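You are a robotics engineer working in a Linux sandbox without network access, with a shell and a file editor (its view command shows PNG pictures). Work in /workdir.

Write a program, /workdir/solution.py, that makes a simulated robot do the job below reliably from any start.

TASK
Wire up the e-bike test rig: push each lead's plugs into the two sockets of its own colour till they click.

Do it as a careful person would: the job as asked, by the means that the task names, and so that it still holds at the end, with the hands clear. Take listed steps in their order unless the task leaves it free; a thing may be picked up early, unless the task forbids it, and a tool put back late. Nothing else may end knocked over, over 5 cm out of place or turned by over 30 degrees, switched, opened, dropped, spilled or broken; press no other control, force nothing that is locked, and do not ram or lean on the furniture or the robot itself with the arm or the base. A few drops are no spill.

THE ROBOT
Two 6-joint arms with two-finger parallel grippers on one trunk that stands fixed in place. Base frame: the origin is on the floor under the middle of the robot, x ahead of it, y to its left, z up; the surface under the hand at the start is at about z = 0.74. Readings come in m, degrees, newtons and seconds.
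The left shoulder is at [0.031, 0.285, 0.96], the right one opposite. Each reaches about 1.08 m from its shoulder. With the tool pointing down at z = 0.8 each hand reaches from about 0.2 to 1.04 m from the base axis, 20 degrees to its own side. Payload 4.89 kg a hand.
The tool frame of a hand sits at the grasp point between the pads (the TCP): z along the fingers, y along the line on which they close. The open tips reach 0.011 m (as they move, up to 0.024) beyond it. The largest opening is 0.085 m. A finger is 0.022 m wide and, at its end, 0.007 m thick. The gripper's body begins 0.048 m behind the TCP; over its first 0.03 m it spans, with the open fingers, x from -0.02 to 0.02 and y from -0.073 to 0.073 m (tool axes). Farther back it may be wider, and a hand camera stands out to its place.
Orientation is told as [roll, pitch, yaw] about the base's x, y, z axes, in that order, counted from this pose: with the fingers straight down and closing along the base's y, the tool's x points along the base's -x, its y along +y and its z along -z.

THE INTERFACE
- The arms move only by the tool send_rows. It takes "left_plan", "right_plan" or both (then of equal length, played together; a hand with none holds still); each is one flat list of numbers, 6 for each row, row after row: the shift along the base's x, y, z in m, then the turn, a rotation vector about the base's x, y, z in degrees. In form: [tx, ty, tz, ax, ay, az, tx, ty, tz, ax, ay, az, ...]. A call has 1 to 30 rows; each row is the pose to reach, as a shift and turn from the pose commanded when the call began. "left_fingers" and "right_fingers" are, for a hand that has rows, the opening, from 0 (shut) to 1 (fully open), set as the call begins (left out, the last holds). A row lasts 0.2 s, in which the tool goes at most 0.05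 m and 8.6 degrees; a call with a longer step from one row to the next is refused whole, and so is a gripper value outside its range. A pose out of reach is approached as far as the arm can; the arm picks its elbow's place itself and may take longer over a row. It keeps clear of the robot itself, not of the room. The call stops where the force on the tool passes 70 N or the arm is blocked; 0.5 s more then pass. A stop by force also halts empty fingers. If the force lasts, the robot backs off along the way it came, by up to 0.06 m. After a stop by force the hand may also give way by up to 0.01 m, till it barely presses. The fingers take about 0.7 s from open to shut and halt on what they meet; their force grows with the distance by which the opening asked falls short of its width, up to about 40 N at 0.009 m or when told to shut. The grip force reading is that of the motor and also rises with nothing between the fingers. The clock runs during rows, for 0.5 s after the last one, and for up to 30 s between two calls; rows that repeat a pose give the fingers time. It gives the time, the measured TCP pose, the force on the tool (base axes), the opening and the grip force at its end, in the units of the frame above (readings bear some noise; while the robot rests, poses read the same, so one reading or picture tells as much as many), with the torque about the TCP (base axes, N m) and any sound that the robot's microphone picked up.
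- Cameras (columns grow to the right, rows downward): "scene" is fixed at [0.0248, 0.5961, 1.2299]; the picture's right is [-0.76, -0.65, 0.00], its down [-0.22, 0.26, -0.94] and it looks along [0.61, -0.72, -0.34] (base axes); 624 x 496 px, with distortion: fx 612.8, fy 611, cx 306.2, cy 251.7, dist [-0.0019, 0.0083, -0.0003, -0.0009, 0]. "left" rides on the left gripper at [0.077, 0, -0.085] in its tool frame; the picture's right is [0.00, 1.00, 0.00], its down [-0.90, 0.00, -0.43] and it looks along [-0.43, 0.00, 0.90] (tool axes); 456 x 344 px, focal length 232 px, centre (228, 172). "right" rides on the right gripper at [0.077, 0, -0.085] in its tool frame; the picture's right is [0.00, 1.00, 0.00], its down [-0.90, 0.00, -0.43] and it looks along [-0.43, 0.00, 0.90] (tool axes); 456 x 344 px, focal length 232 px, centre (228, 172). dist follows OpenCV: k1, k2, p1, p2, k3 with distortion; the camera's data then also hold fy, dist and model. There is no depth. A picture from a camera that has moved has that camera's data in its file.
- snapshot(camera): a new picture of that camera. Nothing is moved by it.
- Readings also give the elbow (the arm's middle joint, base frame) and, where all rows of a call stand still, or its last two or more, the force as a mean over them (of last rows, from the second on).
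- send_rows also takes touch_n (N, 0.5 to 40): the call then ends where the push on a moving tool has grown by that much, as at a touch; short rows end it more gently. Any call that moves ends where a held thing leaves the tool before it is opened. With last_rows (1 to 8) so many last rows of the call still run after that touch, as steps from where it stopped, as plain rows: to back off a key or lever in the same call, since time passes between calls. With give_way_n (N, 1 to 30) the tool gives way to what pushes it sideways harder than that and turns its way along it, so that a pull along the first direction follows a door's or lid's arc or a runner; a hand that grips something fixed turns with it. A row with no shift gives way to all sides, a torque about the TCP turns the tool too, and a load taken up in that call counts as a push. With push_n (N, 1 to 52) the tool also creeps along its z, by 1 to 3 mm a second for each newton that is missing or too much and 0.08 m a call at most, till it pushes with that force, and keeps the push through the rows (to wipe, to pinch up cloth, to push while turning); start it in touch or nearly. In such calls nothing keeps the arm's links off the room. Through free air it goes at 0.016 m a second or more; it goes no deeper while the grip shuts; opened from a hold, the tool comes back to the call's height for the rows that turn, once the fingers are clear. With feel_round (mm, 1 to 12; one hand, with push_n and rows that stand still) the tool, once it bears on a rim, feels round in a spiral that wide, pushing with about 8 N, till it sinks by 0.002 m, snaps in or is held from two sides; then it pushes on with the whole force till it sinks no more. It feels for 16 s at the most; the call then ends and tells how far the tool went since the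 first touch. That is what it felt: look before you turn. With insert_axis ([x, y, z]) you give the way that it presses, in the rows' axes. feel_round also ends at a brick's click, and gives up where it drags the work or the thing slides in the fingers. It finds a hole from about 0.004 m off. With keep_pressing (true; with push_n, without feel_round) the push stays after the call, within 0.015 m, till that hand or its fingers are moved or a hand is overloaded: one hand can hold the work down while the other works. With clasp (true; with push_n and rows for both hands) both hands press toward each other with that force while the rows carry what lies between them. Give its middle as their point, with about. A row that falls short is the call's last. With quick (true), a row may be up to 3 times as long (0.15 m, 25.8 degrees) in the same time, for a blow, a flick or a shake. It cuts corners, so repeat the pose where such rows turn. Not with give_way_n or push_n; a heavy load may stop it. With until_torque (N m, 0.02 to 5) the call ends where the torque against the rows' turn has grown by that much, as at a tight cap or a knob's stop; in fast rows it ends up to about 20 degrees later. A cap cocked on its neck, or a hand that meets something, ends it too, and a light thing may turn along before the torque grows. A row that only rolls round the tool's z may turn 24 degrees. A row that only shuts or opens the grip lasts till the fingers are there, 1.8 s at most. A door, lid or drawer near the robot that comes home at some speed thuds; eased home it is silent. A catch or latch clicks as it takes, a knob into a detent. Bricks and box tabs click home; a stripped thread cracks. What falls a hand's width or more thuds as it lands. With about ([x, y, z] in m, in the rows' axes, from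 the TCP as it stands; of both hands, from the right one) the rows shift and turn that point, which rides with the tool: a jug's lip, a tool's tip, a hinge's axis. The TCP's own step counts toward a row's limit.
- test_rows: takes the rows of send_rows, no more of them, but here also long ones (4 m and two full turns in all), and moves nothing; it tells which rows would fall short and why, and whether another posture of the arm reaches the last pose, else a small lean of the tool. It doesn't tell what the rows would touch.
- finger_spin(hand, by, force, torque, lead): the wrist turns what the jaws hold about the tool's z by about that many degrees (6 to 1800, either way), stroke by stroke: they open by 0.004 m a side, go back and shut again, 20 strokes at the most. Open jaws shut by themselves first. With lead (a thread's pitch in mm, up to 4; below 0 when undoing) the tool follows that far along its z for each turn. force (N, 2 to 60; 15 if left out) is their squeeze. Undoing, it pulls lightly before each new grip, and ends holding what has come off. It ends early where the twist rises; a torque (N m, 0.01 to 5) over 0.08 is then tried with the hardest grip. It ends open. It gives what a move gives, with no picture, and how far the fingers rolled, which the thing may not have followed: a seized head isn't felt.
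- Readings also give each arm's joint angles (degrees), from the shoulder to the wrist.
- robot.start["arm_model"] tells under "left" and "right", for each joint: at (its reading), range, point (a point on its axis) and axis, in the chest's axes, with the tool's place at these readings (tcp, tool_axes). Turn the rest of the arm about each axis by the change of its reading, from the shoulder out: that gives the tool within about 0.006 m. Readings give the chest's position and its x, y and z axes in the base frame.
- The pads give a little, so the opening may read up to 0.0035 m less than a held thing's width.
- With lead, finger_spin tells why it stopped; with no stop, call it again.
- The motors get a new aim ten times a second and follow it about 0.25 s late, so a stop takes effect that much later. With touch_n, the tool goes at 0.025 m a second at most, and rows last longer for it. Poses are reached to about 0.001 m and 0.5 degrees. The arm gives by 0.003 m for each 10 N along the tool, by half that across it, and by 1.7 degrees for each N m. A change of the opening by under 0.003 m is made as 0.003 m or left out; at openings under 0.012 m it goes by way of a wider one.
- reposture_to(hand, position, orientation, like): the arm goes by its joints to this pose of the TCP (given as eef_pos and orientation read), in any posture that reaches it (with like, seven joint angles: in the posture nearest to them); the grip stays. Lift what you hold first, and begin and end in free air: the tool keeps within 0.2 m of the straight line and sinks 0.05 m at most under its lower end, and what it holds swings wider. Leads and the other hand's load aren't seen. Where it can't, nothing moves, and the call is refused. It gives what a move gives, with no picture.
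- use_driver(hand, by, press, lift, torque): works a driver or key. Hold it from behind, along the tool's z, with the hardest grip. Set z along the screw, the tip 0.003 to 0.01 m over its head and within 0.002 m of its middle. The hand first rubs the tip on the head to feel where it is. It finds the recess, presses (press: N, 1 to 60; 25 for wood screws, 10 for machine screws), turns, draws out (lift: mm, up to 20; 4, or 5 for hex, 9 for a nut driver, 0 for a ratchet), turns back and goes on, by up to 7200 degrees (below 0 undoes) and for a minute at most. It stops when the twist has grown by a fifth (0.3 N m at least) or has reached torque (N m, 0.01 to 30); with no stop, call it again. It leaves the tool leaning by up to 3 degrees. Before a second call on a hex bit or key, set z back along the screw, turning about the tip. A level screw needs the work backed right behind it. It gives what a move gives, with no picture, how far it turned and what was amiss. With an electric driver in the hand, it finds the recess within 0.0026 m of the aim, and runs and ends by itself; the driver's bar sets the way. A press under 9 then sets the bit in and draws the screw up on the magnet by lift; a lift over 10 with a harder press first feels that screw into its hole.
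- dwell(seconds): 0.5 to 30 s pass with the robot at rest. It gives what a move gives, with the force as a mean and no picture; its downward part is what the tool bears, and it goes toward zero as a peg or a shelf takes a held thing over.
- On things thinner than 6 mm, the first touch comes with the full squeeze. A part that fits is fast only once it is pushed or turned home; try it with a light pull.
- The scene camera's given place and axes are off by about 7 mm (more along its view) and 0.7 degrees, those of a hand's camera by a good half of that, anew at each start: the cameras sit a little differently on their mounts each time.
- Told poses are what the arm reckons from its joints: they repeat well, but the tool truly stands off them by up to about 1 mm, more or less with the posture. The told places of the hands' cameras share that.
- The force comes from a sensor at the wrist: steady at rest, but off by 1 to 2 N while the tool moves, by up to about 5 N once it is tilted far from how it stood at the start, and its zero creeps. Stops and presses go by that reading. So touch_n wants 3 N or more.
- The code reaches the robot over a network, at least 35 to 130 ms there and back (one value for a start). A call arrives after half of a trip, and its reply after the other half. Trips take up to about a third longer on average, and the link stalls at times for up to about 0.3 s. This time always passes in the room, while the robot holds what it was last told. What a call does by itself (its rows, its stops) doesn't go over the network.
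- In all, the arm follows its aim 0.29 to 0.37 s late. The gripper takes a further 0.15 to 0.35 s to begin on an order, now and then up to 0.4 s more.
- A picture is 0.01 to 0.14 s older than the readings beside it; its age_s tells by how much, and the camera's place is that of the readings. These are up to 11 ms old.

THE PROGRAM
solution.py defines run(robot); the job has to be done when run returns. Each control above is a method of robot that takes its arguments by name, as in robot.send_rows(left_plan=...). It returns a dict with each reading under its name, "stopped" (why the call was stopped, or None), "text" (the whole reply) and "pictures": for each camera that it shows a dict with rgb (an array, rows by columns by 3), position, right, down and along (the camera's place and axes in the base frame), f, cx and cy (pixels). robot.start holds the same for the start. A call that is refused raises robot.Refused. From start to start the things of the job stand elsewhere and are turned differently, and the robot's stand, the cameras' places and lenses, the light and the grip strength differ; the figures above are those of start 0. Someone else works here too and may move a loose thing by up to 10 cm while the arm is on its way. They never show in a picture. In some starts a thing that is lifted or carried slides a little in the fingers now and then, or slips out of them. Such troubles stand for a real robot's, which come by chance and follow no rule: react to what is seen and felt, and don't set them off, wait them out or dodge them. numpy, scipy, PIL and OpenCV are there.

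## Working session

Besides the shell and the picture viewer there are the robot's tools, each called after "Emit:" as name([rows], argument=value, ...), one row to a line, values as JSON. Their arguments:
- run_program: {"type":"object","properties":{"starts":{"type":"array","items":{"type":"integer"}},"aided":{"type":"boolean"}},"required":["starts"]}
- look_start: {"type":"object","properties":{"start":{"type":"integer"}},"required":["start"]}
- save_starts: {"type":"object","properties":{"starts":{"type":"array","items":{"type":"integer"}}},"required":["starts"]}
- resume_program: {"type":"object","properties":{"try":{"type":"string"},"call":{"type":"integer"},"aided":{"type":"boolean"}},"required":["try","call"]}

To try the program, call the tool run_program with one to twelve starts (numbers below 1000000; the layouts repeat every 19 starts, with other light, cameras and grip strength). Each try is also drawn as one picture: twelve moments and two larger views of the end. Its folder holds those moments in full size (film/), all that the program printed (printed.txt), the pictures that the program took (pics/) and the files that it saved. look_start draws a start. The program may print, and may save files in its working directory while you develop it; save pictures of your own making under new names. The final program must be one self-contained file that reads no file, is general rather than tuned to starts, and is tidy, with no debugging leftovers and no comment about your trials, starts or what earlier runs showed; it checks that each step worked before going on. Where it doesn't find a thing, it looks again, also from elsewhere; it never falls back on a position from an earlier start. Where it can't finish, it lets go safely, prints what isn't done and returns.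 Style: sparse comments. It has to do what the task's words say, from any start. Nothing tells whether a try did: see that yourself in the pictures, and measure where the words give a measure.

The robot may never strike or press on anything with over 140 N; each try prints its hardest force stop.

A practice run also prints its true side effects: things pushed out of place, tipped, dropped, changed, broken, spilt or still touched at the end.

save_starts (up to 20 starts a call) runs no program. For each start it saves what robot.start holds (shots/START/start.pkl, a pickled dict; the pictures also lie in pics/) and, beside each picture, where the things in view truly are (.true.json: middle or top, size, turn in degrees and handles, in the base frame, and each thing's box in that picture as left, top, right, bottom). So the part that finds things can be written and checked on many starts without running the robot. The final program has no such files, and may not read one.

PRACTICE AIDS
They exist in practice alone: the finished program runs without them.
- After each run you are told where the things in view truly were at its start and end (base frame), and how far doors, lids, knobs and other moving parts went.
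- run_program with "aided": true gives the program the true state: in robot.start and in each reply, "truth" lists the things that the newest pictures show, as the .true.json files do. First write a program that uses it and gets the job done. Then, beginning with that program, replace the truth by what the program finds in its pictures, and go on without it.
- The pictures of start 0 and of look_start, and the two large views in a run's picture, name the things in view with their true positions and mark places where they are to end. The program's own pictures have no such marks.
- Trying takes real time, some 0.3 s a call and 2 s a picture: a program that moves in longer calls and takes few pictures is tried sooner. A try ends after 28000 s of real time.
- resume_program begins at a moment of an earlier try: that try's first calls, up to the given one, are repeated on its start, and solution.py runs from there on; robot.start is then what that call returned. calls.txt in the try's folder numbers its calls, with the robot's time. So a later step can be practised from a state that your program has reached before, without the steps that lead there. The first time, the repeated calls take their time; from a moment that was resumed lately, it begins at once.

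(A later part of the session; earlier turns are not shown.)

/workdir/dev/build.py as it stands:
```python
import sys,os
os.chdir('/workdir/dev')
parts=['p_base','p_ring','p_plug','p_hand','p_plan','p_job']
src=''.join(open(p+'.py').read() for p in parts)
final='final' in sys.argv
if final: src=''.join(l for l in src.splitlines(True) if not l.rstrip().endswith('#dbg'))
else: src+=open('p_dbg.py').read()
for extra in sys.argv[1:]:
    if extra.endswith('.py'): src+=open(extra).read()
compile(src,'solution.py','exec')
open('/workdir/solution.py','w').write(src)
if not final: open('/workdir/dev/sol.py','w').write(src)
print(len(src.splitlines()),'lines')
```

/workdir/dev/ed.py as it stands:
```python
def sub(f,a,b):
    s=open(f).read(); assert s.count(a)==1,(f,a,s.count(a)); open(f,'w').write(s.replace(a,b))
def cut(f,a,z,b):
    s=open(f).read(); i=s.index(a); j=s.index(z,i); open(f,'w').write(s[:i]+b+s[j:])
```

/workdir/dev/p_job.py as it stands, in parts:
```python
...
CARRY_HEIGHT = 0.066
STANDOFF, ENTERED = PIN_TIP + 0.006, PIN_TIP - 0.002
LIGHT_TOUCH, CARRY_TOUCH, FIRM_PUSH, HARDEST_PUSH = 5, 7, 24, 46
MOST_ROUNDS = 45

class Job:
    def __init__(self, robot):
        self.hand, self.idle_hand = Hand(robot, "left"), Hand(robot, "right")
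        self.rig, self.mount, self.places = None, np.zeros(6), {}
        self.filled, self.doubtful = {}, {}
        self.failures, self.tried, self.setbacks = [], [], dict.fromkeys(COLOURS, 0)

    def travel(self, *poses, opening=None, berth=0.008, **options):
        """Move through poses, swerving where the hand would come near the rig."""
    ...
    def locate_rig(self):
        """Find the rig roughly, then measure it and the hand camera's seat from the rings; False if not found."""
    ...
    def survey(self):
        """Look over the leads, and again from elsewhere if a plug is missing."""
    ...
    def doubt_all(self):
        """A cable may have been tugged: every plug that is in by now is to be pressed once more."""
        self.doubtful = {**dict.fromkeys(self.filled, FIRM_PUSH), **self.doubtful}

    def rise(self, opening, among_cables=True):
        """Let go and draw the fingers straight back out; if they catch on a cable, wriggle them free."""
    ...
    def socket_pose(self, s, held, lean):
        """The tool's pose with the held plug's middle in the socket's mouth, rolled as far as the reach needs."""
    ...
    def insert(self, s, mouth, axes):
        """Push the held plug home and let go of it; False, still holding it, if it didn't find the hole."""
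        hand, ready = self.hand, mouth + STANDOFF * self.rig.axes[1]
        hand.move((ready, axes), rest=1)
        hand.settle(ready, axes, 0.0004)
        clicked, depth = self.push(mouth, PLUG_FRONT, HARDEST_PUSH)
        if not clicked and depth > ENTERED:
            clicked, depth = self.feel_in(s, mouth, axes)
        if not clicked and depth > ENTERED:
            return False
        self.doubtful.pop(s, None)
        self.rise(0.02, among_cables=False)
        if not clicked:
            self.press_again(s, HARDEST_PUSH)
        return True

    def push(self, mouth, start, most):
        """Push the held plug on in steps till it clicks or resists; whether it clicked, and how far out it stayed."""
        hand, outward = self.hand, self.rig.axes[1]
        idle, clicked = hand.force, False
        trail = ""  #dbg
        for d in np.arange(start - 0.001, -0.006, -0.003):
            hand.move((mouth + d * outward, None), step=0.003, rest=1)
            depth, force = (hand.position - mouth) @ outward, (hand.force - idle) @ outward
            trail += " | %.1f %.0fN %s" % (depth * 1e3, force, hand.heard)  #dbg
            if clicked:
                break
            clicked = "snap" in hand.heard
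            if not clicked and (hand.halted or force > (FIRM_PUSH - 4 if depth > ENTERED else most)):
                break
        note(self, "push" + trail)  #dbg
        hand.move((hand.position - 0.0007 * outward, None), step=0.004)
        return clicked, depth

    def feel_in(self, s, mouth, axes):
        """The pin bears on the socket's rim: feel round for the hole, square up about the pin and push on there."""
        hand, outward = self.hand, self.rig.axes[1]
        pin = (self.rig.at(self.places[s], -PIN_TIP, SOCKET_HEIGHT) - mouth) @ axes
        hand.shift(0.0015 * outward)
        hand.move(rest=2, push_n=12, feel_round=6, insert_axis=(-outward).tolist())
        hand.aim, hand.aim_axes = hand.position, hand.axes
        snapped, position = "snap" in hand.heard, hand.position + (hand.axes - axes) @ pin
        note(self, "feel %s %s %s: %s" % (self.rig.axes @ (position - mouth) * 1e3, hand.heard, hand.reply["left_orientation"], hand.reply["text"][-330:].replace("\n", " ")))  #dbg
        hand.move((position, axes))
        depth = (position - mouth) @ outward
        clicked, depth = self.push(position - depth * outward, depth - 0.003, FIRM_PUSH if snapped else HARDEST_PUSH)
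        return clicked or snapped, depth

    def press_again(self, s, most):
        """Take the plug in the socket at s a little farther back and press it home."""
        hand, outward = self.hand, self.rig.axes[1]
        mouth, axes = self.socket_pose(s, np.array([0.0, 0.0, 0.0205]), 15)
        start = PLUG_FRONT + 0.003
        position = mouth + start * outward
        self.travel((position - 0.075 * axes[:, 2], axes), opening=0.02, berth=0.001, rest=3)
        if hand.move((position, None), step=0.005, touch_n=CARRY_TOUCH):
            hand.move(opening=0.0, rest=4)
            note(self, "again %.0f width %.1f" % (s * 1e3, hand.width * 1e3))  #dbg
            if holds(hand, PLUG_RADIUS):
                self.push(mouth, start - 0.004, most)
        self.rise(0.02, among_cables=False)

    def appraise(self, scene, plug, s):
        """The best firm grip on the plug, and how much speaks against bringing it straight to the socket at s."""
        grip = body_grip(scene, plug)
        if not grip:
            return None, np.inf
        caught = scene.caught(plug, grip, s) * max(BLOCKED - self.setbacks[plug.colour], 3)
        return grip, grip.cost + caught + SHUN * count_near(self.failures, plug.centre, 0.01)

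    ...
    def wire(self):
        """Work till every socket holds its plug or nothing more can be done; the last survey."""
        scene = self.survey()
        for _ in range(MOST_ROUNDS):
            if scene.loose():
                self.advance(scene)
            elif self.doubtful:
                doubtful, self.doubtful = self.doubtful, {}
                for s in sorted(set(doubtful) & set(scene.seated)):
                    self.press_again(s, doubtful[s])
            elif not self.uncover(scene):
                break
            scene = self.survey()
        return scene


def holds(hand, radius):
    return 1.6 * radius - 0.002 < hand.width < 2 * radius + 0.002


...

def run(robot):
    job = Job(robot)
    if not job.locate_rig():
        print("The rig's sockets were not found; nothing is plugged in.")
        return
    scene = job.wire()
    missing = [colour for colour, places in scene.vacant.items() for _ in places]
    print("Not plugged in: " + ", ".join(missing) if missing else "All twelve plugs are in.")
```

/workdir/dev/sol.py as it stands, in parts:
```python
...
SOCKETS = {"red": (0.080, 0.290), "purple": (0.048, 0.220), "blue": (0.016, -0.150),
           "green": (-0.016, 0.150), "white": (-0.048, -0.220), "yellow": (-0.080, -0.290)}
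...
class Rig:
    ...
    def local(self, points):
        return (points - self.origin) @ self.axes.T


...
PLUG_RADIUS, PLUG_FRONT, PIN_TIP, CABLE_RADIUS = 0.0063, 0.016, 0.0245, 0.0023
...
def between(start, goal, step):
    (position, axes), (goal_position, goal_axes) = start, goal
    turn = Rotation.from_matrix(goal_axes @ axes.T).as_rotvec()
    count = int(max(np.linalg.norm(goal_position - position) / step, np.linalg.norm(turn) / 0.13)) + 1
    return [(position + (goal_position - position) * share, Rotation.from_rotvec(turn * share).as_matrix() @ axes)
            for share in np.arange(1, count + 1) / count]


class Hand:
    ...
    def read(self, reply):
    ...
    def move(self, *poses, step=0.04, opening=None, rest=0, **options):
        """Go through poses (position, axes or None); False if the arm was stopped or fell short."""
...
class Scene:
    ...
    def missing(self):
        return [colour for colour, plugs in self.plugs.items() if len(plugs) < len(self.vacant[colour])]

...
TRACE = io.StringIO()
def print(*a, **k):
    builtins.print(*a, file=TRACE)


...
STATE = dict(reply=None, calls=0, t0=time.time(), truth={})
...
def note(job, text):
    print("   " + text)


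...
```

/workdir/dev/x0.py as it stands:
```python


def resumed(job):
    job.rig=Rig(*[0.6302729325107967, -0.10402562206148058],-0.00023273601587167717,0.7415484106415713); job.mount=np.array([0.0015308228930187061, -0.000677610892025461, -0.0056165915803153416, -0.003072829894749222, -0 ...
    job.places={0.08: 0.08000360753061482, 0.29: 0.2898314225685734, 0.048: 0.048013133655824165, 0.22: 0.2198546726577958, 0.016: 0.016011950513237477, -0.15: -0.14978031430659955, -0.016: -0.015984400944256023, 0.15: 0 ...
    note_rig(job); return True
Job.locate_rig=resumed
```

View /workdir/view/a.png

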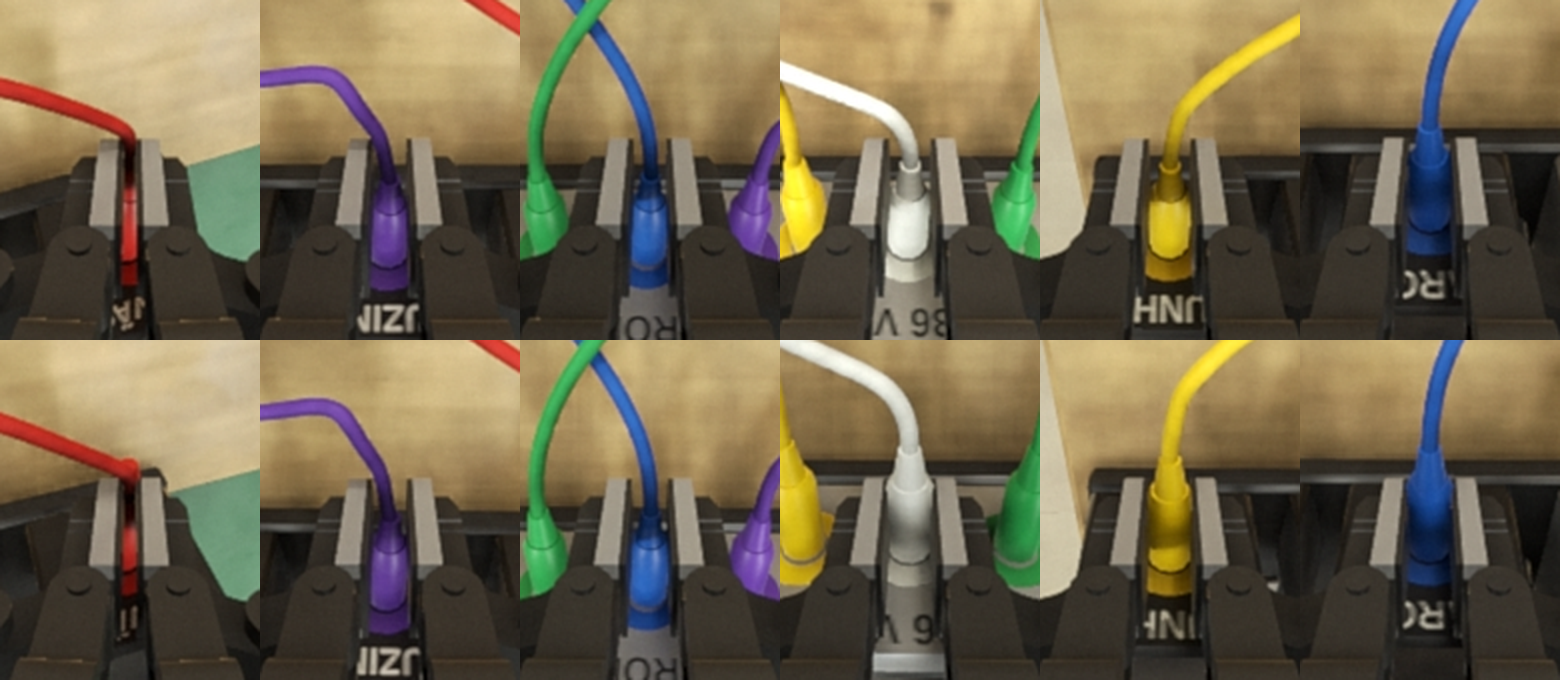

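```bash
cd /workdir/dev && cp -r /workdir/dev/p_*.py /tmp/ && mkdir -p v3 && cp p_*.py v3/ && python - <<'E'
from ed import *
f='p_job.py'
sub(f,'''STANDOFF, ENTERED = PIN_TIP + 0.006, PIN_TIP - 0.002
LIGHT_TOUCH, CARRY_TOUCH, FIRM_PUSH, HARDEST_PUSH = 5, 7, 24, 46
''','''# Distances of a held plug's middle from the face: ready, pin in the hole, and fingertips about to meet the face.
STANDOFF, ENTERED, DEEPEST = PIN_TIP + 0.006, PIN_TIP - 0.002, PLUG_FRONT - 0.0025
LIGHT_TOUCH, CARRY_TOUCH, FIRM_PUSH, HARDEST_PUSH = 5, 7, 20, 46
''')
sub(f,'''        self.filled, self.doubtful = {}, {}
''','''        self.filled, self.doubtful, self.silent = {}, set(), set()
''')
sub(f,'''        self.doubtful = {**dict.fromkeys(self.filled, FIRM_PUSH), **self.doubtful}
''','''        self.doubtful.update(self.filled)
''')
cut(f,'''        self.doubtful.pop(s, None)''','''    def feel_in(''','''        self.rise(0.02, among_cables=False)
        self.doubtful.discard(s)
        self.silent.discard(s)
        if not (clicked or any(self.press_again(s, HARDEST_PUSH) for _ in range(3))):
            self.silent.add(s)
        return True

    def push(self, mouth, start, most, rim=ENTERED):
        """Push the held plug on in steps till it clicks, resists or slips; whether it clicked, and its distance."""
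        hand, outward = self.hand, self.rig.axes[1]
        idle, clicked, strongest = hand.force, False, 0.0
        trail = ""  #dbg
        for d in np.arange(start - 0.001, -0.006, -0.003):
            hand.move((mouth + d * outward, None), step=0.003, rest=1)
            depth, force = (hand.position - mouth) @ outward, (hand.force - idle) @ outward
            trail += " | %.1f %.0fN %s" % (depth * 1e3, force, hand.heard)  #dbg
            if clicked:
                break
            clicked, strongest = "snap" in hand.heard, max(strongest, force)
            resists, slips = force > (FIRM_PUSH if depth > rim else most), force < strongest - 7
            if depth < DEEPEST or (not clicked and (hand.halted or resists or slips)):
                break
        note(self, "push" + trail)  #dbg
        hand.move((hand.position - 0.0007 * outward, None), step=0.004)
        return clicked or "snap" in hand.heard, depth

''')
cut(f,'''    def press_again(''','''    def appraise(''','''    def press_again(self, s, most):
        """Take the plug in the socket at s a little farther back and press it home; whether it clicked."""
        hand, clicked = self.hand, False
        mouth, axes = self.socket_pose(s, np.array([0.0, 0.0, 0.019]), 20)
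        start = PLUG_FRONT + 0.006
        position = mouth + start * self.rig.axes[1]
        self.travel((position - 0.075 * axes[:, 2], axes), opening=0.02, berth=0.001, rest=3)
        if hand.move((position, None), step=0.005, touch_n=CARRY_TOUCH):
            hand.move(opening=0.0, rest=4)
            note(self, "again %.0f width %.1f" % (s * 1e3, hand.width * 1e3))  #dbg
            if holds(hand, PLUG_RADIUS):
                clicked, _ = self.push(mouth, start - 0.002, most, rim=np.inf)
        self.rise(0.02, among_cables=False)
        return clicked

''')
sub(f,'''                doubtful, self.doubtful = self.doubtful, {}
                for s in sorted(set(doubtful) & set(scene.seated)):
                    self.press_again(s, doubtful[s])
''','''                doubtful, self.doubtful = self.doubtful, set()
                for s in sorted(doubtful & set(scene.seated)):
                    self.press_again(s, FIRM_PUSH)
''')
sub(f,'''    missing = [colour for colour, places in scene.vacant.items() for _ in places]
    print("Not plugged in: " + ", ".join(missing) if missing else "All twelve plugs are in.")
''','''    undone = [f"a {colour} plug is not in" for colour, places in scene.vacant.items() for _ in places]
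    undone += [f"a {colour} plug did not click" for s, colour in scene.seated.items() if s in job.silent]
    print("Not done: " + "; ".join(undone) if undone else "All twelve plugs have clicked home.")
''')
E
grep -n "FIRM_PUSH" p_job.py; cat > x1.py <<'E'

def _x(robot):
    job=Job(robot); job.locate_rig()
    for s in (0.29,0.22,0.016,-0.048,-0.29):
        job.press_again(s,FIRM_PUSH)
    for s in (0.29,0.22,0.016,-0.048,-0.29):
        job.press_again(s,HARDEST_PUSH)
    builtins.print(TRACE.getvalue())
_run=_x
E
python build.py x0.py x1.py
```

```text
14:LIGHT_TOUCH, CARRY_TOUCH, FIRM_PUSH, HARDEST_PUSH = 5, 7, 20, 46
254:            resists, slips = force > (FIRM_PUSH if depth > rim else most), force < strongest - 7
272:        clicked, depth = self.push(position - depth * outward, depth - 0.003, FIRM_PUSH if snapped else HARDEST_PUSH)
335:                    self.press_again(s, FIRM_PUSH)
1502 lines
```

Emit:
resume_program(try="015_start19", call=527)

```text
start 19: the program ran to its end; ended at 1135 s after 110 calls; force stops 0; side effects: none; picture: runs/018_start19/film.png
truly, at the start (base frame, m): red lead middle [0.914, 0.092, 0.743]; red plug middle [0.918, -0.005, 0.746], turned 169.0 degrees; red plug middle [0.876, 0.002, 0.746], turned 169.0 degrees; purple lead middle [0.818, 0.021, 0.743]; purple plug middle [0.854, -0.07, 0.746], turned -171.0 degrees; purple plug middle [0.812, -0.076, 0.746], turned -171.0 degrees; green lead middle [0.592, 0.032, 0.743]; green plug middle [0.611, -0.063, 0.746], turned 179.0 degrees; green plug middle [0.569, -0.062, 0.746], turned 179.0 degrees; blue lead middle [0.713, 0.044, 0.743]; blue plug middle [0.731, -0.052, 0.746], turned 178.0 degrees; blue plug middle [0.689, -0.051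, 0.746], turned 178.0 degrees; white lead middle [0.475, 0.051, 0.743]; white plug middle [0.477, -0.046, 0.746], turned 169.0 degrees; white plug middle [0.436, -0.038, 0.746], turned 169.0 degrees; yellow lead middle [0.37, 0.059, 0.743]
truly, at the end (base frame, m): red lead middle [0.811, -0.012, 0.772]; red plug middle [0.92, -0.089, 0.78], turned 180.0 degrees; red plug middle [0.71, -0.089, 0.779], turned 179.0 degrees; purple lead middle [0.77, -0.025, 0.767]; purple plug middle [0.85, -0.089, 0.78], turned 51.0 degrees; purple plug middle [0.678, -0.089, 0.78], turned 180.0 degrees; green lead middle [0.697, -0.005, 0.764]; green plug middle [0.78, -0.089, 0.78], turned -180.0 degrees; green plug middle [0.614, -0.089, 0.78], turned 179.0 degrees; blue lead middle [0.564, -0.004, 0.765]; blue plug middle [0.646, -0.089, 0.78], turned -180.0 degrees; blue plug middle [0.48, -0.089, 0.78], turned 179.0 degrees; white lead middle [0.486, -0.013, 0.763]; white plug middle [0.582, -0.089, 0.78], turned -180.0 degrees; white plug middle [0.41, -0.089, 0.78], turned 180.0 degrees; yellow lead middle [0.448, -0.014, 0.767]
rig [ 0.63  -0.104  0.742] -0.0 mount [ 1.531 -0.678 -5.617 -3.073 -2.919 -0.44 ]
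   again 290 width 13.3
   push | 21.7 7N  | 20.8 12N  | 20.7 18N  | 20.4 26N 
   again 220 width 12.7
   push | 21.8 7N  | 21.7 15N  | 21.6 20N 
   again 16 width 12.7
   push | 22.0 8N  | 21.8 17N  | 21.6 25N 
   again -48 width 12.7
   push | 21.6 9N  | 21.4 17N  | 21.2 26N 
   again -290 width 12.7
   push | 22.0 8N  | 21.7 19N  | 21.3 28N 
   again 290 width 13.3
   push | 21.6 7N  | 21.4 14N  | 21.2 21N  | 20.9 26N  | 20.7 34N  | 19.6 38N  | 13.6 32N  | 13.1 38N 
   again 220 width 12.7
   push | 21.4 7N  | 21.3 15N  | 21.2 23N  | 21.1 28N  | 20.7 35N  | 19.3 38N  | 11.9 28N 
   again 16 width 12.7
   push | 21.5 8N  | 21.3 17N  | 21.1 25N  | 20.7 32N  | 19.7 36N  | 13.0 26N 
   again -48 width 12.7
   push | 21.1 9N  | 21.0 18N  | 20.9 23N  | 20.4 32N  | 16.5 31N  | 16.2 38N  | 11.8 34N 
   again -290 width 12.7
   push | 20.7 8N  | 20.6 15N  | 20.4 26N  | 20.2 34N  | 18.6 38N  | 12.4 29N 

   again -290 width 12.7
   push | 20.7 8N  | 20.6 15N  | 20.4 26N  | 20.2 34N  | 18.6 38N  | 12.4 29N
```

```bash
cd /workdir/dev && python - <<'E'
from ed import *
f='p_job.py'
sub(f,"for _ in range(3))):\n            self.silent","for _ in range(2))):\n            self.silent")
sub(f,'''"""Work till every socket holds its plug or nothing more can be done; the last survey."""''','''"""Work till every socket holds its plug or nothing more can be done."""''')
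sub(f,'''            scene = self.survey()
        return scene
''','''            scene = self.survey()
        self.filled = scene.seated

    def undone(self):
        return [f"a {colour} plug " + ("did not click" if s in self.filled else "is not in")
                for colour in COLOURS for s in SOCKETS[colour] if s not in self.filled or s in self.silent]
''')
s=open(f).read(); i=s.index('def run(robot):')
open(f,'w').write(s[:i]+'''def run(robot):
    job = Job(robot)
    if not job.locate_rig():
        print("Not done: the rig's sockets were not found, so nothing is plugged in.")
        return
    try:
        job.wire()
    except robot.Refused as refusal:
        print("A move was refused:", refusal)
        job.rise(0.02)
    print("Not done: " + "; ".join(job.undone()) if job.undone() else "All twelve plugs have clicked home.")
''')
E
cat > inj2.py <<'E'

_rng = np.random.default_rng(int(time.time() * 1e3) % 2 ** 31)
_sits, _bring, _find = Job.sits_true, Job.bring, find_plugs
HIDE = dict(colour=None, at=None, done=False)


def sits_true(self, colour, held):
    ok = _sits(self, colour, held)
    if _rng.random() < 0.14:
        print("   INJECT slide")
        return False
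    return ok


def bring(self, grip, *poses):
    if len(poses) == 3 and _rng.random() < 0.14:
        share = _rng.uniform(0.1, 1.0)
        a, b = poses[0], poses[1]
        path = between(a, b, 0.005)
        stop = path[int(share * (len(path) - 1))]
        if _bring(self, grip, a, stop):
            print("   INJECT drop at", self.rig.local(self.hand.position))
            self.hand.move(opening=0.018, rest=3)
            self.hand.move(opening=0.0, rest=4)
            self.travel(*poses[1:], berth=0.001, step=0.02, touch_n=CARRY_TOUCH, rest=1)
            self.rise(grip.opening)
        return False
    return _bring(self, grip, *poses)


def find_plugs(looks, rig, colour, wanted):
    plugs = _find(looks, rig, colour, wanted)
    if wanted == 1 and plugs and not HIDE["done"]:
        if HIDE["colour"] is None and _rng.random() < 0.35:
            HIDE.update(colour=colour, at=plugs[0].centre)
            print("   INJECT hide", colour)
    if HIDE["colour"] == colour and plugs and not HIDE["done"]:
        if STATE.get("uncovered"):
            HIDE["done"] = True
        else:
            return []
    return plugs


_unc = Job.uncover


def uncover(self, scene):
    result = _unc(self, scene)
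    if scene.missing():
        print("   INJECT uncover ->", result)
        STATE["uncovered"] = True
        return True
    return result


Job.sits_true, Job.bring, Job.uncover = sits_true, bring, uncover
E
python build.py inj2.py
```

```text
1549 lines
```

Emit:
run_program(starts=[21,23,24,25,27,29,31,38], aided=true)

```text
start 21: the program ran to its end; ended at 1222 s after 740 calls; force stops 0; side effects: none; picture: runs/019_start21/film.png
truly, at the start (base frame, m): red lead middle [0.865, 0.087, 0.743]; red plug middle [0.846, -0.009, 0.746], turned 156.0 degrees; red plug middle [0.808, 0.008, 0.746], turned 156.0 degrees; purple lead middle [0.706, 0.066, 0.743]; purple plug middle [0.732, -0.028, 0.746], turned -177.0 degrees; purple plug middle [0.69, -0.029, 0.746], turned -177.0 degrees; green lead middle [0.528, 0.101, 0.743]; green plug middle [0.542, 0.005, 0.746], turned 176.0 degrees; green plug middle [0.5, 0.008, 0.746], turned 176.0 degrees; blue lead middle [0.63, 0.09, 0.743]; blue plug middle [0.623, -0.007, 0.746], turned 163.0 degrees; blue plug middle [0.582, 0.005, 0.746], turned 163.0 degrees; white lead middle [0.39, 0.076, 0.743]; white plug middle [0.422, -0.013, 0.746], turned -168.0 degrees; white plug middle [0.381, -0.022, 0.746], turned -168.0 degrees; yellow lead middle [0.304, 0.18, 0.743]
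truly, at the end (base frame, m): red lead middle [0.766, 0.037, 0.771]; red plug middle [0.87, -0.039, 0.78], turned 179.0 degrees; red plug middle [0.66, -0.039, 0.78], turned 179.0 degrees; purple lead middle [0.714, 0.045, 0.767]; purple plug middle [0.8, -0.039, 0.78], turned 180.0 degrees; purple plug middle [0.628, -0.039, 0.78], turned 179.0 degrees; green lead middle [0.649, 0.045, 0.764]; green plug middle [0.73, -0.039, 0.78], turned 180.0 degrees; green plug middle [0.564, -0.039, 0.78], turned 180.0 degrees; blue lead middle [0.514, 0.047, 0.77]; blue plug middle [0.596, -0.039, 0.78], turned 180.0 degrees; blue plug middle [0.43, -0.039, 0.78], turned 179.0 degrees; white lead middle [0.448, 0.044, 0.764]; white plug middle [0.532, -0.039, 0.78], turned -180.0 degrees; white plug middle [0.36, -0.039, 0.78], turned 179.0 degrees; yellow lead middle [0.395, 0.037, 0.769]
#198 call 740 t1222 real 2505 seated 12
All twelve plugs have clicked home.

start 23: the program ran to its end; ended at 886 s after 503 calls; force stops 0; side effects: none; picture: runs/019_start23/film.png
truly, at the start (base frame, m): red lead middle [0.827, 0.069, 0.743]; red plug middle [0.889, -0.006, 0.746], turned -153.0 degrees; red plug middle [0.852, -0.025, 0.746], turned -153.0 degrees; purple lead middle [0.704, 0.175, 0.743]; purple plug middle [0.741, 0.082, 0.746], turned -172.0 degrees; purple plug middle [0.683, 0.079, 0.747], turned -179.0 degrees; green lead middle [0.465, 0.1, 0.743]; green plug middle [0.521, 0.021, 0.746], turned -157.0 degrees; green plug middle [0.482, 0.004, 0.746], turned -157.0 degrees; blue lead middle [0.688, 0.071, 0.743]; blue plug middle [0.659, -0.022, 0.746], turned 150.0 degrees; blue plug middle [0.623, -0.001, 0.746], turned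 150.0 degrees; white lead middle [0.387, 0.14, 0.743]; white plug middle [0.43, 0.053, 0.746], turned -166.0 degrees; white plug middle [0.39, 0.043, 0.746], turned -166.0 degrees; yellow lead middle [0.295, 0.139, 0.743]
truly, at the end (base frame, m): red lead middle [0.766, 0.037, 0.768]; red plug middle [0.87, -0.039, 0.78], turned -179.0 degrees; red plug middle [0.66, -0.039, 0.78], turned 179.0 degrees; purple lead middle [0.713, 0.044, 0.764]; purple plug middle [0.8, -0.039, 0.78], turned -180.0 degrees; purple plug middle [0.628, -0.039, 0.78], turned 180.0 degrees; green lead middle [0.645, 0.045, 0.767]; green plug middle [0.73, -0.039, 0.78], turned -180.0 degrees; green plug middle [0.564, -0.039, 0.78], turned 180.0 degrees; blue lead middle [0.492, 0.035, 0.777]; blue plug middle [0.596, -0.039, 0.78], turned -179.0 degrees; blue plug middle [0.43, -0.039, 0.78], turned -179.0 degrees; white lead middle [0.445, 0.044, 0.763]; white plug middle [0.531, -0.039, 0.779], turned -178.0 degrees; white plug middle [0.36, -0.039, 0.78], turned 180.0 degrees; yellow lead middle [0.413, 0.027, 0.774]
#154 call 503 t886 real 1832 seated 12
All twelve plugs have clicked home.

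start 24: the program ran to its end; ended at 969 s after 604 calls; force stops 0; side effects: none; picture: runs/019_start24/film.png
truly, at the start (base frame, m): red lead middle [0.85, 0.176, 0.743]; red plug middle [0.873, 0.082, 0.746], turned -179.0 degrees; red plug middle [0.831, 0.081, 0.746], turned -179.0 degrees; purple lead middle [0.801, 0.072, 0.743]; purple plug middle [0.816, -0.026, 0.746], turned 169.0 degrees; purple plug middle [0.774, -0.018, 0.746], turned 169.0 degrees; green lead middle [0.501, 0.118, 0.743]; green plug middle [0.518, 0.023, 0.746], turned 178.0 degrees; green plug middle [0.476, 0.024, 0.746], turned 178.0 degrees; blue lead middle [0.677, 0.076, 0.743]; blue plug middle [0.644, -0.015, 0.746], turned 147.0 degrees; blue plug middle [0.609, 0.007, 0.746], turned 147.0 degrees; white lead middle [0.43, 0.086, 0.743]; white plug middle [0.444, -0.01, 0.746], turned 176.0 degrees; white plug middle [0.402, -0.007, 0.746], turned 176.0 degrees; yellow lead middle [0.276, 0.081, 0.743]
truly, at the end (base frame, m): red lead middle [0.765, 0.038, 0.773]; red plug middle [0.87, -0.039, 0.78], turned -179.0 degrees; red plug middle [0.66, -0.039, 0.78], turned 179.0 degrees; purple lead middle [0.711, 0.045, 0.769]; purple plug middle [0.8, -0.039, 0.78], turned -179.0 degrees; purple plug middle [0.628, -0.039, 0.78], turned 179.0 degrees; green lead middle [0.647, 0.046, 0.768]; green plug middle [0.73, -0.039, 0.78], turned -180.0 degrees; green plug middle [0.564, -0.039, 0.78], turned 180.0 degrees; blue lead middle [0.513, 0.046, 0.767]; blue plug middle [0.596, -0.039, 0.78], turned -180.0 degrees; blue plug middle [0.43, -0.039, 0.78], turned 179.0 degrees; white lead middle [0.447, 0.045, 0.766]; white plug middle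 [0.532, -0.039, 0.78], turned -179.0 degrees; white plug middle [0.36, -0.039, 0.78], turned 179.0 degrees; yellow lead middle [0.395, 0.036, 0.767]
#183 call 604 t968 real 2080 seated 12
All twelve plugs have clicked home.

start 25: the program ran to its end; ended at 899 s after 529 calls; force stops 0; side effects: none; picture: runs/019_start25/film.png
truly, at the start (base frame, m): red lead middle [0.806, 0.309, 0.743]; red plug middle [0.864, 0.231, 0.746], turned -156.0 degrees; red plug middle [0.825, 0.214, 0.746], turned -156.0 degrees; purple lead middle [0.704, 0.201, 0.743]; purple plug middle [0.797, 0.171, 0.746], turned -121.0 degrees; purple plug middle [0.775, 0.135, 0.746], turned -121.0 degrees; green lead middle [0.555, 0.076, 0.743]; green plug middle [0.638, 0.026, 0.746], turned -133.0 degrees; green plug middle [0.61, -0.005, 0.746], turned -133.0 degrees; blue lead middle [0.627, 0.175, 0.743]; blue plug middle [0.711, 0.126, 0.746], turned -132.0 degrees; blue plug middle [0.683, 0.095, 0.746], turned -132.0 degrees; white lead middle [0.428, -0.023, 0.746]; white plug middle [0.527, -0.021, 0.747], turned -102.0 degrees; white plug middle [0.513, -0.072, 0.747], turned -106.0 degrees; yellow lead middle [0.464, -0.066, 0.743]
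truly, at the end (base frame, m): red lead middle [0.755, 0.16, 0.779]; red plug middle [0.889, 0.198, 0.78], turned -132.0 degrees; red plug middle [0.741, 0.05, 0.779], turned -133.0 degrees; purple lead middle [0.723, 0.151, 0.769]; purple plug middle [0.841, 0.15, 0.78], turned -135.0 degrees; purple plug middle [0.719, 0.028, 0.78], turned -136.0 degrees; green lead middle [0.67, 0.097, 0.763]; green plug middle [0.79, 0.099, 0.78], turned -132.0 degrees; green plug middle [0.674, -0.017, 0.78], turned -136.0 degrees; blue lead middle [0.578, 0.008, 0.77]; blue plug middle [0.696, 0.005, 0.78], turned -134.0 degrees; blue plug middle [0.579, -0.112, 0.78], turned -136.0 degrees; white lead middle [0.531, -0.043, 0.764]; white plug middle [0.651, -0.04, 0.779], turned -134.0 degrees; white plug middle [0.529, -0.162, 0.78], turned -135.0 degrees; yellow lead middle [0.5, -0.083, 0.769]
#150 call 529 t899 real 2008 seated 12
All twelve plugs have clicked home.

start 27: the program ran to its end; ended at 1000 s after 546 calls; force stops 0; side effects: none; picture: runs/019_start27/film.png
truly, at the start (base frame, m): red lead middle [0.896, 0.258, 0.742]; red plug middle [0.899, 0.16, 0.746], turned 169.0 degrees; red plug middle [0.858, 0.168, 0.746], turned 169.0 degrees; purple lead middle [0.749, 0.138, 0.743]; purple plug middle [0.808, 0.061, 0.746], turned -155.0 degrees; purple plug middle [0.77, 0.043, 0.746], turned -155.0 degrees; green lead middle [0.577, 0.181, 0.743]; green plug middle [0.619, 0.093, 0.746], turned -167.0 degrees; green plug middle [0.578, 0.084, 0.746], turned -167.0 degrees; blue lead middle [0.667, 0.197, 0.743]; blue plug middle [0.711, 0.11, 0.746], turned -166.0 degrees; blue plug middle [0.671, 0.099, 0.746], turned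 -166.0 degrees; white lead middle [0.473, 0.123, 0.743]; white plug middle [0.529, 0.044, 0.746], turned -157.0 degrees; white plug middle [0.491, 0.027, 0.746], turned -157.0 degrees; yellow lead middle [0.377, 0.257, 0.742]
truly, at the end (base frame, m): red lead middle [0.815, 0.088, 0.772]; red plug middle [0.92, 0.011, 0.78], turned -179.0 degrees; red plug middle [0.71, 0.011, 0.78], turned 179.0 degrees; purple lead middle [0.765, 0.095, 0.764]; purple plug middle [0.85, 0.011, 0.78], turned -179.0 degrees; purple plug middle [0.679, 0.012, 0.779], turned 178.0 degrees; green lead middle [0.695, 0.096, 0.767]; green plug middle [0.78, 0.011, 0.78], turned -180.0 degrees; green plug middle [0.614, 0.011, 0.78], turned 180.0 degrees; blue lead middle [0.563, 0.096, 0.765]; blue plug middle [0.646, 0.012, 0.779], turned -180.0 degrees; blue plug middle [0.48, 0.011, 0.78], turned 179.0 degrees; white lead middle [0.496, 0.094, 0.764]; white plug middle [0.582, 0.011, 0.78], turned -180.0 degrees; white plug middle [0.41, 0.011, 0.78], turned 180.0 degrees; yellow lead middle [0.445, 0.088, 0.772]
#155 call 546 t1000 real 2139 seated 12
All twelve plugs have clicked home.

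start 29: the program ran to its end; ended at 1039 s after 611 calls; force stops 0; side effects: none; picture: runs/019_start29/film.png
truly, at the start (base frame, m): red lead middle [0.851, 0.235, 0.743]; red plug middle [0.903, 0.153, 0.746], turned -160.0 degrees; red plug middle [0.864, 0.139, 0.746], turned -160.0 degrees; purple lead middle [0.768, 0.164, 0.745]; purple plug middle [0.799, 0.071, 0.746], turned -172.0 degrees; purple plug middle [0.755, 0.069, 0.747], turned -176.0 degrees; green lead middle [0.544, 0.189, 0.743]; green plug middle [0.614, 0.122, 0.746], turned -146.0 degrees; green plug middle [0.579, 0.099, 0.746], turned -146.0 degrees; blue lead middle [0.739, 0.145, 0.743]; blue plug middle [0.71, 0.05, 0.746], turned 150.0 degrees; blue plug middle [0.67, 0.078, 0.746], turned 150.0 degrees; white lead middle [0.443, 0.141, 0.743]; white plug middle [0.46, 0.049, 0.746], turned -175.0 degrees; white plug middle [0.418, 0.045, 0.746], turned -175.0 degrees; yellow lead middle [0.345, 0.206, 0.743]
truly, at the end (base frame, m): red lead middle [0.816, 0.087, 0.769]; red plug middle [0.92, 0.011, 0.78], turned -179.0 degrees; red plug middle [0.71, 0.011, 0.78], turned 179.0 degrees; purple lead middle [0.765, 0.095, 0.765]; purple plug middle [0.85, 0.011, 0.78], turned -179.0 degrees; purple plug middle [0.678, 0.011, 0.78], turned 179.0 degrees; green lead middle [0.699, 0.095, 0.765]; green plug middle [0.78, 0.011, 0.78], turned -180.0 degrees; green plug middle [0.614, 0.012, 0.779], turned -177.0 degrees; blue lead middle [0.565, 0.096, 0.766]; blue plug middle [0.646, 0.011, 0.78], turned -180.0 degrees; blue plug middle [0.48, 0.011, 0.78], turned 180.0 degrees; white lead middle [0.5, 0.093, 0.765]; white plug middle [0.582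, 0.011, 0.78], turned -179.0 degrees; white plug middle [0.41, 0.011, 0.78], turned 179.0 degrees; yellow lead middle [0.445, 0.087, 0.772]
#188 call 611 t1039 real 2308 seated 12
All twelve plugs have clicked home.

start 31: the program ran to its end; ended at 1454 s after 858 calls; force stops 0; side effects: none; picture: runs/019_start31/film.png
truly, at the start (base frame, m): red lead middle [0.803, 0.312, 0.743]; red plug middle [0.889, 0.267, 0.746], turned -130.0 degrees; red plug middle [0.862, 0.235, 0.746], turned -130.0 degrees; purple lead middle [0.67, 0.283, 0.744]; purple plug middle [0.753, 0.235, 0.746], turned -133.0 degrees; purple plug middle [0.727, 0.204, 0.747], turned -133.0 degrees; green lead middle [0.535, 0.067, 0.743]; green plug middle [0.632, 0.062, 0.746], turned -106.0 degrees; green plug middle [0.62, 0.021, 0.746], turned -106.0 degrees; blue lead middle [0.717, 0.195, 0.743]; blue plug middle [0.794, 0.135, 0.746], turned -141.0 degrees; blue plug middle [0.761, 0.108, 0.746], turned -140.0 degrees; white lead middle [0.484, -0.02, 0.743]; white plug middle [0.573, -0.059, 0.746], turned -126.0 degrees; white plug middle [0.548, -0.093, 0.746], turned -126.0 degrees; yellow lead middle [0.371, -0.018, 0.743]
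truly, at the end (base frame, m): red lead middle [0.797, 0.214, 0.77]; red plug middle [0.925, 0.234, 0.78], turned -134.0 degrees; red plug middle [0.777, 0.086, 0.78], turned -136.0 degrees; purple lead middle [0.755, 0.184, 0.77]; purple plug middle [0.876, 0.185, 0.78], turned -135.0 degrees; purple plug middle [0.754, 0.063, 0.78], turned -135.0 degrees; green lead middle [0.708, 0.136, 0.765]; green plug middle [0.826, 0.135, 0.78], turned -135.0 degrees; green plug middle [0.709, 0.018, 0.779], turned -135.0 degrees; blue lead middle [0.613, 0.042, 0.766]; blue plug middle [0.731, 0.04, 0.78], turned -135.0 degrees; blue plug middle [0.614, -0.077, 0.78], turned -136.0 degrees; white lead middle [0.565, -0.014, 0.763]; white plug middle [0.686, -0.005, 0.78], turned -135.0 degrees; white plug middle [0.565, -0.126, 0.78], turned -135.0 degrees; yellow lead middle [0.543, -0.044, 0.769]
#246 call 858 t1454 real 3118 seated 12
All twelve plugs have clicked home.

start 38: the program ran to its end; ended at 1134 s after 675 calls; force stops 0; side effects: none; picture: runs/019_start38/film.png
truly, at the start (base frame, m): red lead middle [0.914, 0.092, 0.743]; red plug middle [0.918, -0.005, 0.746], turned 169.0 degrees; red plug middle [0.876, 0.002, 0.746], turned 169.0 degrees; purple lead middle [0.818, 0.021, 0.743]; purple plug middle [0.854, -0.07, 0.746], turned -171.0 degrees; purple plug middle [0.812, -0.076, 0.746], turned -171.0 degrees; green lead middle [0.592, 0.032, 0.743]; green plug middle [0.611, -0.063, 0.746], turned 179.0 degrees; green plug middle [0.569, -0.062, 0.746], turned 179.0 degrees; blue lead middle [0.713, 0.044, 0.743]; blue plug middle [0.731, -0.052, 0.746], turned 178.0 degrees; blue plug middle [0.689, -0.051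, 0.746], turned 178.0 degrees; white lead middle [0.475, 0.051, 0.743]; white plug middle [0.477, -0.046, 0.746], turned 169.0 degrees; white plug middle [0.436, -0.038, 0.746], turned 169.0 degrees; yellow lead middle [0.37, 0.059, 0.743]
truly, at the end (base frame, m): red lead middle [0.816, -0.013, 0.768]; red plug middle [0.92, -0.089, 0.78], turned -179.0 degrees; red plug middle [0.71, -0.089, 0.78], turned 179.0 degrees; purple lead middle [0.766, -0.007, 0.762]; purple plug middle [0.85, -0.089, 0.78], turned -179.0 degrees; purple plug middle [0.678, -0.089, 0.78], turned 179.0 degrees; green lead middle [0.7, -0.006, 0.764]; green plug middle [0.78, -0.089, 0.78], turned -179.0 degrees; green plug middle [0.614, -0.089, 0.78], turned 179.0 degrees; blue lead middle [0.56, -0.006, 0.773]; blue plug middle [0.646, -0.089, 0.78], turned -180.0 degrees; blue plug middle [0.48, -0.089, 0.78], turned 176.0 degrees; white lead middle [0.487, -0.011, 0.765]; white plug middle [0.582, -0.089, 0.78], turned -180.0 degrees; white plug middle [0.41, -0.089, 0.78], turned 180.0 degrees; yellow lead middle [0.45, -0.014, 0.769]
#192 call 675 t1134 real 2384 seated 12
All twelve plugs have clicked home.
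```

```bash
cd /workdir/dev; for f in /workdir/runs/019*/trace.txt; do echo $f rounds $(grep -c '^#' $f) drop $(grep -c 'INJECT drop' $f) slide $(grep -c 'INJECT slide' $f) hide $(grep -c 'INJECT hide' $f) shift $(grep -c 'shift to' $f) lost $(grep -c LOST $f) thud $(grep -c 'heard' $f) again $(grep -c again $f) feel $(grep -c feel $f); done; python odd.py 019_start31 | cut -c1-420
```

```text
/workdir/runs/019_start21/trace.txt rounds 38 drop 5 slide 0 hide 1 shift 3 lost 0 thud 0 again 11 feel 0
/workdir/runs/019_start23/trace.txt rounds 29 drop 1 slide 0 hide 1 shift 3 lost 0 thud 1 again 0 feel 0
/workdir/runs/019_start24/trace.txt rounds 35 drop 5 slide 0 hide 1 shift 2 lost 0 thud 2 again 0 feel 0
/workdir/runs/019_start25/trace.txt rounds 28 drop 2 slide 1 hide 1 shift 3 lost 0 thud 0 again 0 feel 0
/workdir/runs/019_start27/trace.txt rounds 29 drop 2 slide 2 hide 1 shift 3 lost 0 thud 0 again 0 feel 0
/workdir/runs/019_start29/trace.txt rounds 35 drop 0 slide 4 hide 1 shift 2 lost 0 thud 0 again 0 feel 0
/workdir/runs/019_start31/trace.txt rounds 47 drop 6 slide 2 hide 1 shift 4 lost 0 thud 2 again 10 feel 0
/workdir/runs/019_start38/trace.txt rounds 36 drop 2 slide 2 hide 1 shift 5 lost 0 thud 0 again 5 feel 0
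===== 019_start31
#11 n 1 MISSING ['green']
#15 n 1 MISSING ['green']; whi(-167,57,6 10/0 0.98) to -48; body 0.0 lean 15 open 25 cost 0.0; !! t143 heard: thud
#21 n 1 MISSING ['green']
#25 n 1 MISSING ['green']; yel(-250,137,6 7/0 0.98) to -80; body 0.0 lean 15 open 25 cost 0.0
#31 n 1 MISSING ['green']
#35 n 1 MISSING ['green']; yel(-179,81,6 -11/0 0.96) to -80; body 0.6 lean 15 open 19 cost 0.6; push | 20.2 20N | 16.4 18N snap | 16.2 28N
#42 n 2 MISSING ['green']
#46 n 2 MISSING ['green']; yel(-244,127,7 -75/-1 0.98) to -290; body 0.0 lean 15 open 25 cost 0.0; push | 20.4 19N | 17.0 16N snap | 16.3 24N
#53 n 3 MISSING ['green']
#57 n 3 MISSING ['green']; whi(-148,50,7 8/0 0.99) to -48; body 0.0 y lean 15 open 25 cost 0.0; push | 17.1 11N snap | 16.0 15N
#64 n 4 MISSING ['green']
#68 n 4 MISSING ['green']; whi(-227,22,6 -33/0 1.00) to -220; body 2.1 y SKEW23 lean 15 open 29 cost 2.1; push | 17.8 10N | 15.6 12N | 12.7 13N snap
#75 n 5 MISSING ['green']
#79 n 5 MISSING ['green']; blu(84,43,7 -5/0 0.98) to -150; body 0.0 lean 15 open 25 cost 0.0; lay down at [57 66 26]; !! t500 touch F [0.4, 1.1, 0.7]
#86 n 5 MISSING ['green']
#90 n 5 MISSING ['green']; red(287,65,6 5/0 0.98) to 290; body 0.0 lean 15 open 25 cost 0.0; push | 20.2 19N | 16.9 18N snap | 15.5 26N
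#97 n 6 MISSING ['green']
#101 n 6 MISSING ['green']; red(232,32,7 -13/0 0.94) to 80; body 0.0 lean 15 open 25 cost 0.0; push | 18.6 14N | 15.8 15N snap | 15.6 23N
#108 n 7 MISSING ['green']
#112 n 7 MISSING ['green']; blu(49,45,7 21/-1 0.80) to -150; body 12.1 plan 2.8 lean 25 open 19 cost 12.1; shift to [16 48] turn -11 lift 20 grip at [34 84 2] r2 face 22 lean 15 open 17 cost 1.8
#119 n 7 MISSING ['green']
#123 n 7 MISSING ['green']; blu(14,43,7 8/-1 0.98) to -150; body 0.0 lean 15 open 25 cost 0.0; push | 19.8 19N | 15.7 15N snap | 15.6 25N
#130 n 8 MISSING ['green']
#134 n 8 MISSING ['green']; blu(64,54,7 45/0 0.99) to 16; body 0.1 lean 15 open 25 exit [ -0 -10] cost 0.1; !! t762 heard: thud
#140 n 8 MISSING ['green']
#144 n 8 MISSING ['green']; blu(41,37,7 43/0 0.98) to 16; body 0.0 lean 15 open 25 cost 0.0; lay down at [ -5 103 26]; !! t820 touch F [0.2, 0.2, 0.0]
#151 n 8 MISSING ['green']
#155 n 8 MISSING ['green']; blu(-0,95,10 53/-11 0.99) to 16; body 0.0 lean 15 open 25 low 2.0 cost 0.0; push | 19.5 14N | 16.4 15N snap | 16.3 25N
#162 n 9 MISSING ['green']
#166 n 9 MISSING ['green']; pur(-20,115,6 -27/0 0.96) to 48; body 3.0 lean 15 open 25 entry [-16 12] exit [-20 20] cost 3.0; push | 20.1 15N | 15.8 13N snap | 15.7 23N
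#173 n 10 MISSING ['green']
#177 n 10 MISSING ['green']; pur(172,106,6 62/0 0.97) to 220; body 2.7 r lean 15 open 25 entry [16 -0] exit [10 0] cost 2.7
#183 n 10 MISSING ['green']
#187 n 10 MISSING ['green']; pur(145,31,7 25/0 0.95) to 220; body inf None plan 9.3 grip None; shift to [198 81] turn 22 lift 54 grip at [127 70 2] r2 face 25 lean 0 open 11 entry [-0 -0] exit [ -0 -30] cost 4.5; !! t1029 touch F [-0.2, 0.4, 0.3]; not taken, short 3.8
#194 n 10 MISSING ['green']
#198 n 10 MISSING ['green']; pur(148,33,7 25/0 0.96) to 220; body inf None plan 9.9 grip None; shift to [ 88 120] turn 40 lift 54 grip at [116 104 2] r2 face 23 lean 30 open 17 exit [-10 -10] cost 5.9
#205 n 10 MISSING ['green']
#209 n 10 MISSING ['green']; pur(136,110,7 63/-1 0.97) to 220; body 2.6 lean 15 open 25 entry [-16 4] exit [-20 20] cost 2.6; push | 19.1 14N | 17.0 16N snap | 16.7 25N
#216 n 11 MISSING ['green']
#220 n 11 MISSING ['green']; again -290 width 12.9; push | 21.3 9N | 21.2 16N | 20.8 25N; again -220 width 12.9; push | 21.5 9N | 21.2 20N | 21.0 26N; again -150 width 12.2; push | 21.9 10N | 21.8 20N | 21.4 29N; again -80 width 12.9; push | 21.4 9N | 21.3 15N | 21.1 25N; again -48 width 12.9; push | 21.7 10N | 21.7 20N; again 16 width 12.9; push | 21.7 10N | 21.6 17N | 21.2 26N; again 48 width 12.2; push | 22.3 10N 
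#225 n 11 MISSING ['green']
#229 n 11 MISSING ['green']; gre(3,119,8 -69/0 0.00) UNCOVER to 0; shift to [ 30 140] turn -8 lift 14 grip at [ 3 119 8] r6 face -69 lean 0 open 25 low 0.8 exit [-10 -10] cost 0.2; !! t1361 touch F [-0.2, 0.0, 0.0]
```

```bash
cd /workdir/dev && python build.py
```

```text
1492 lines
```

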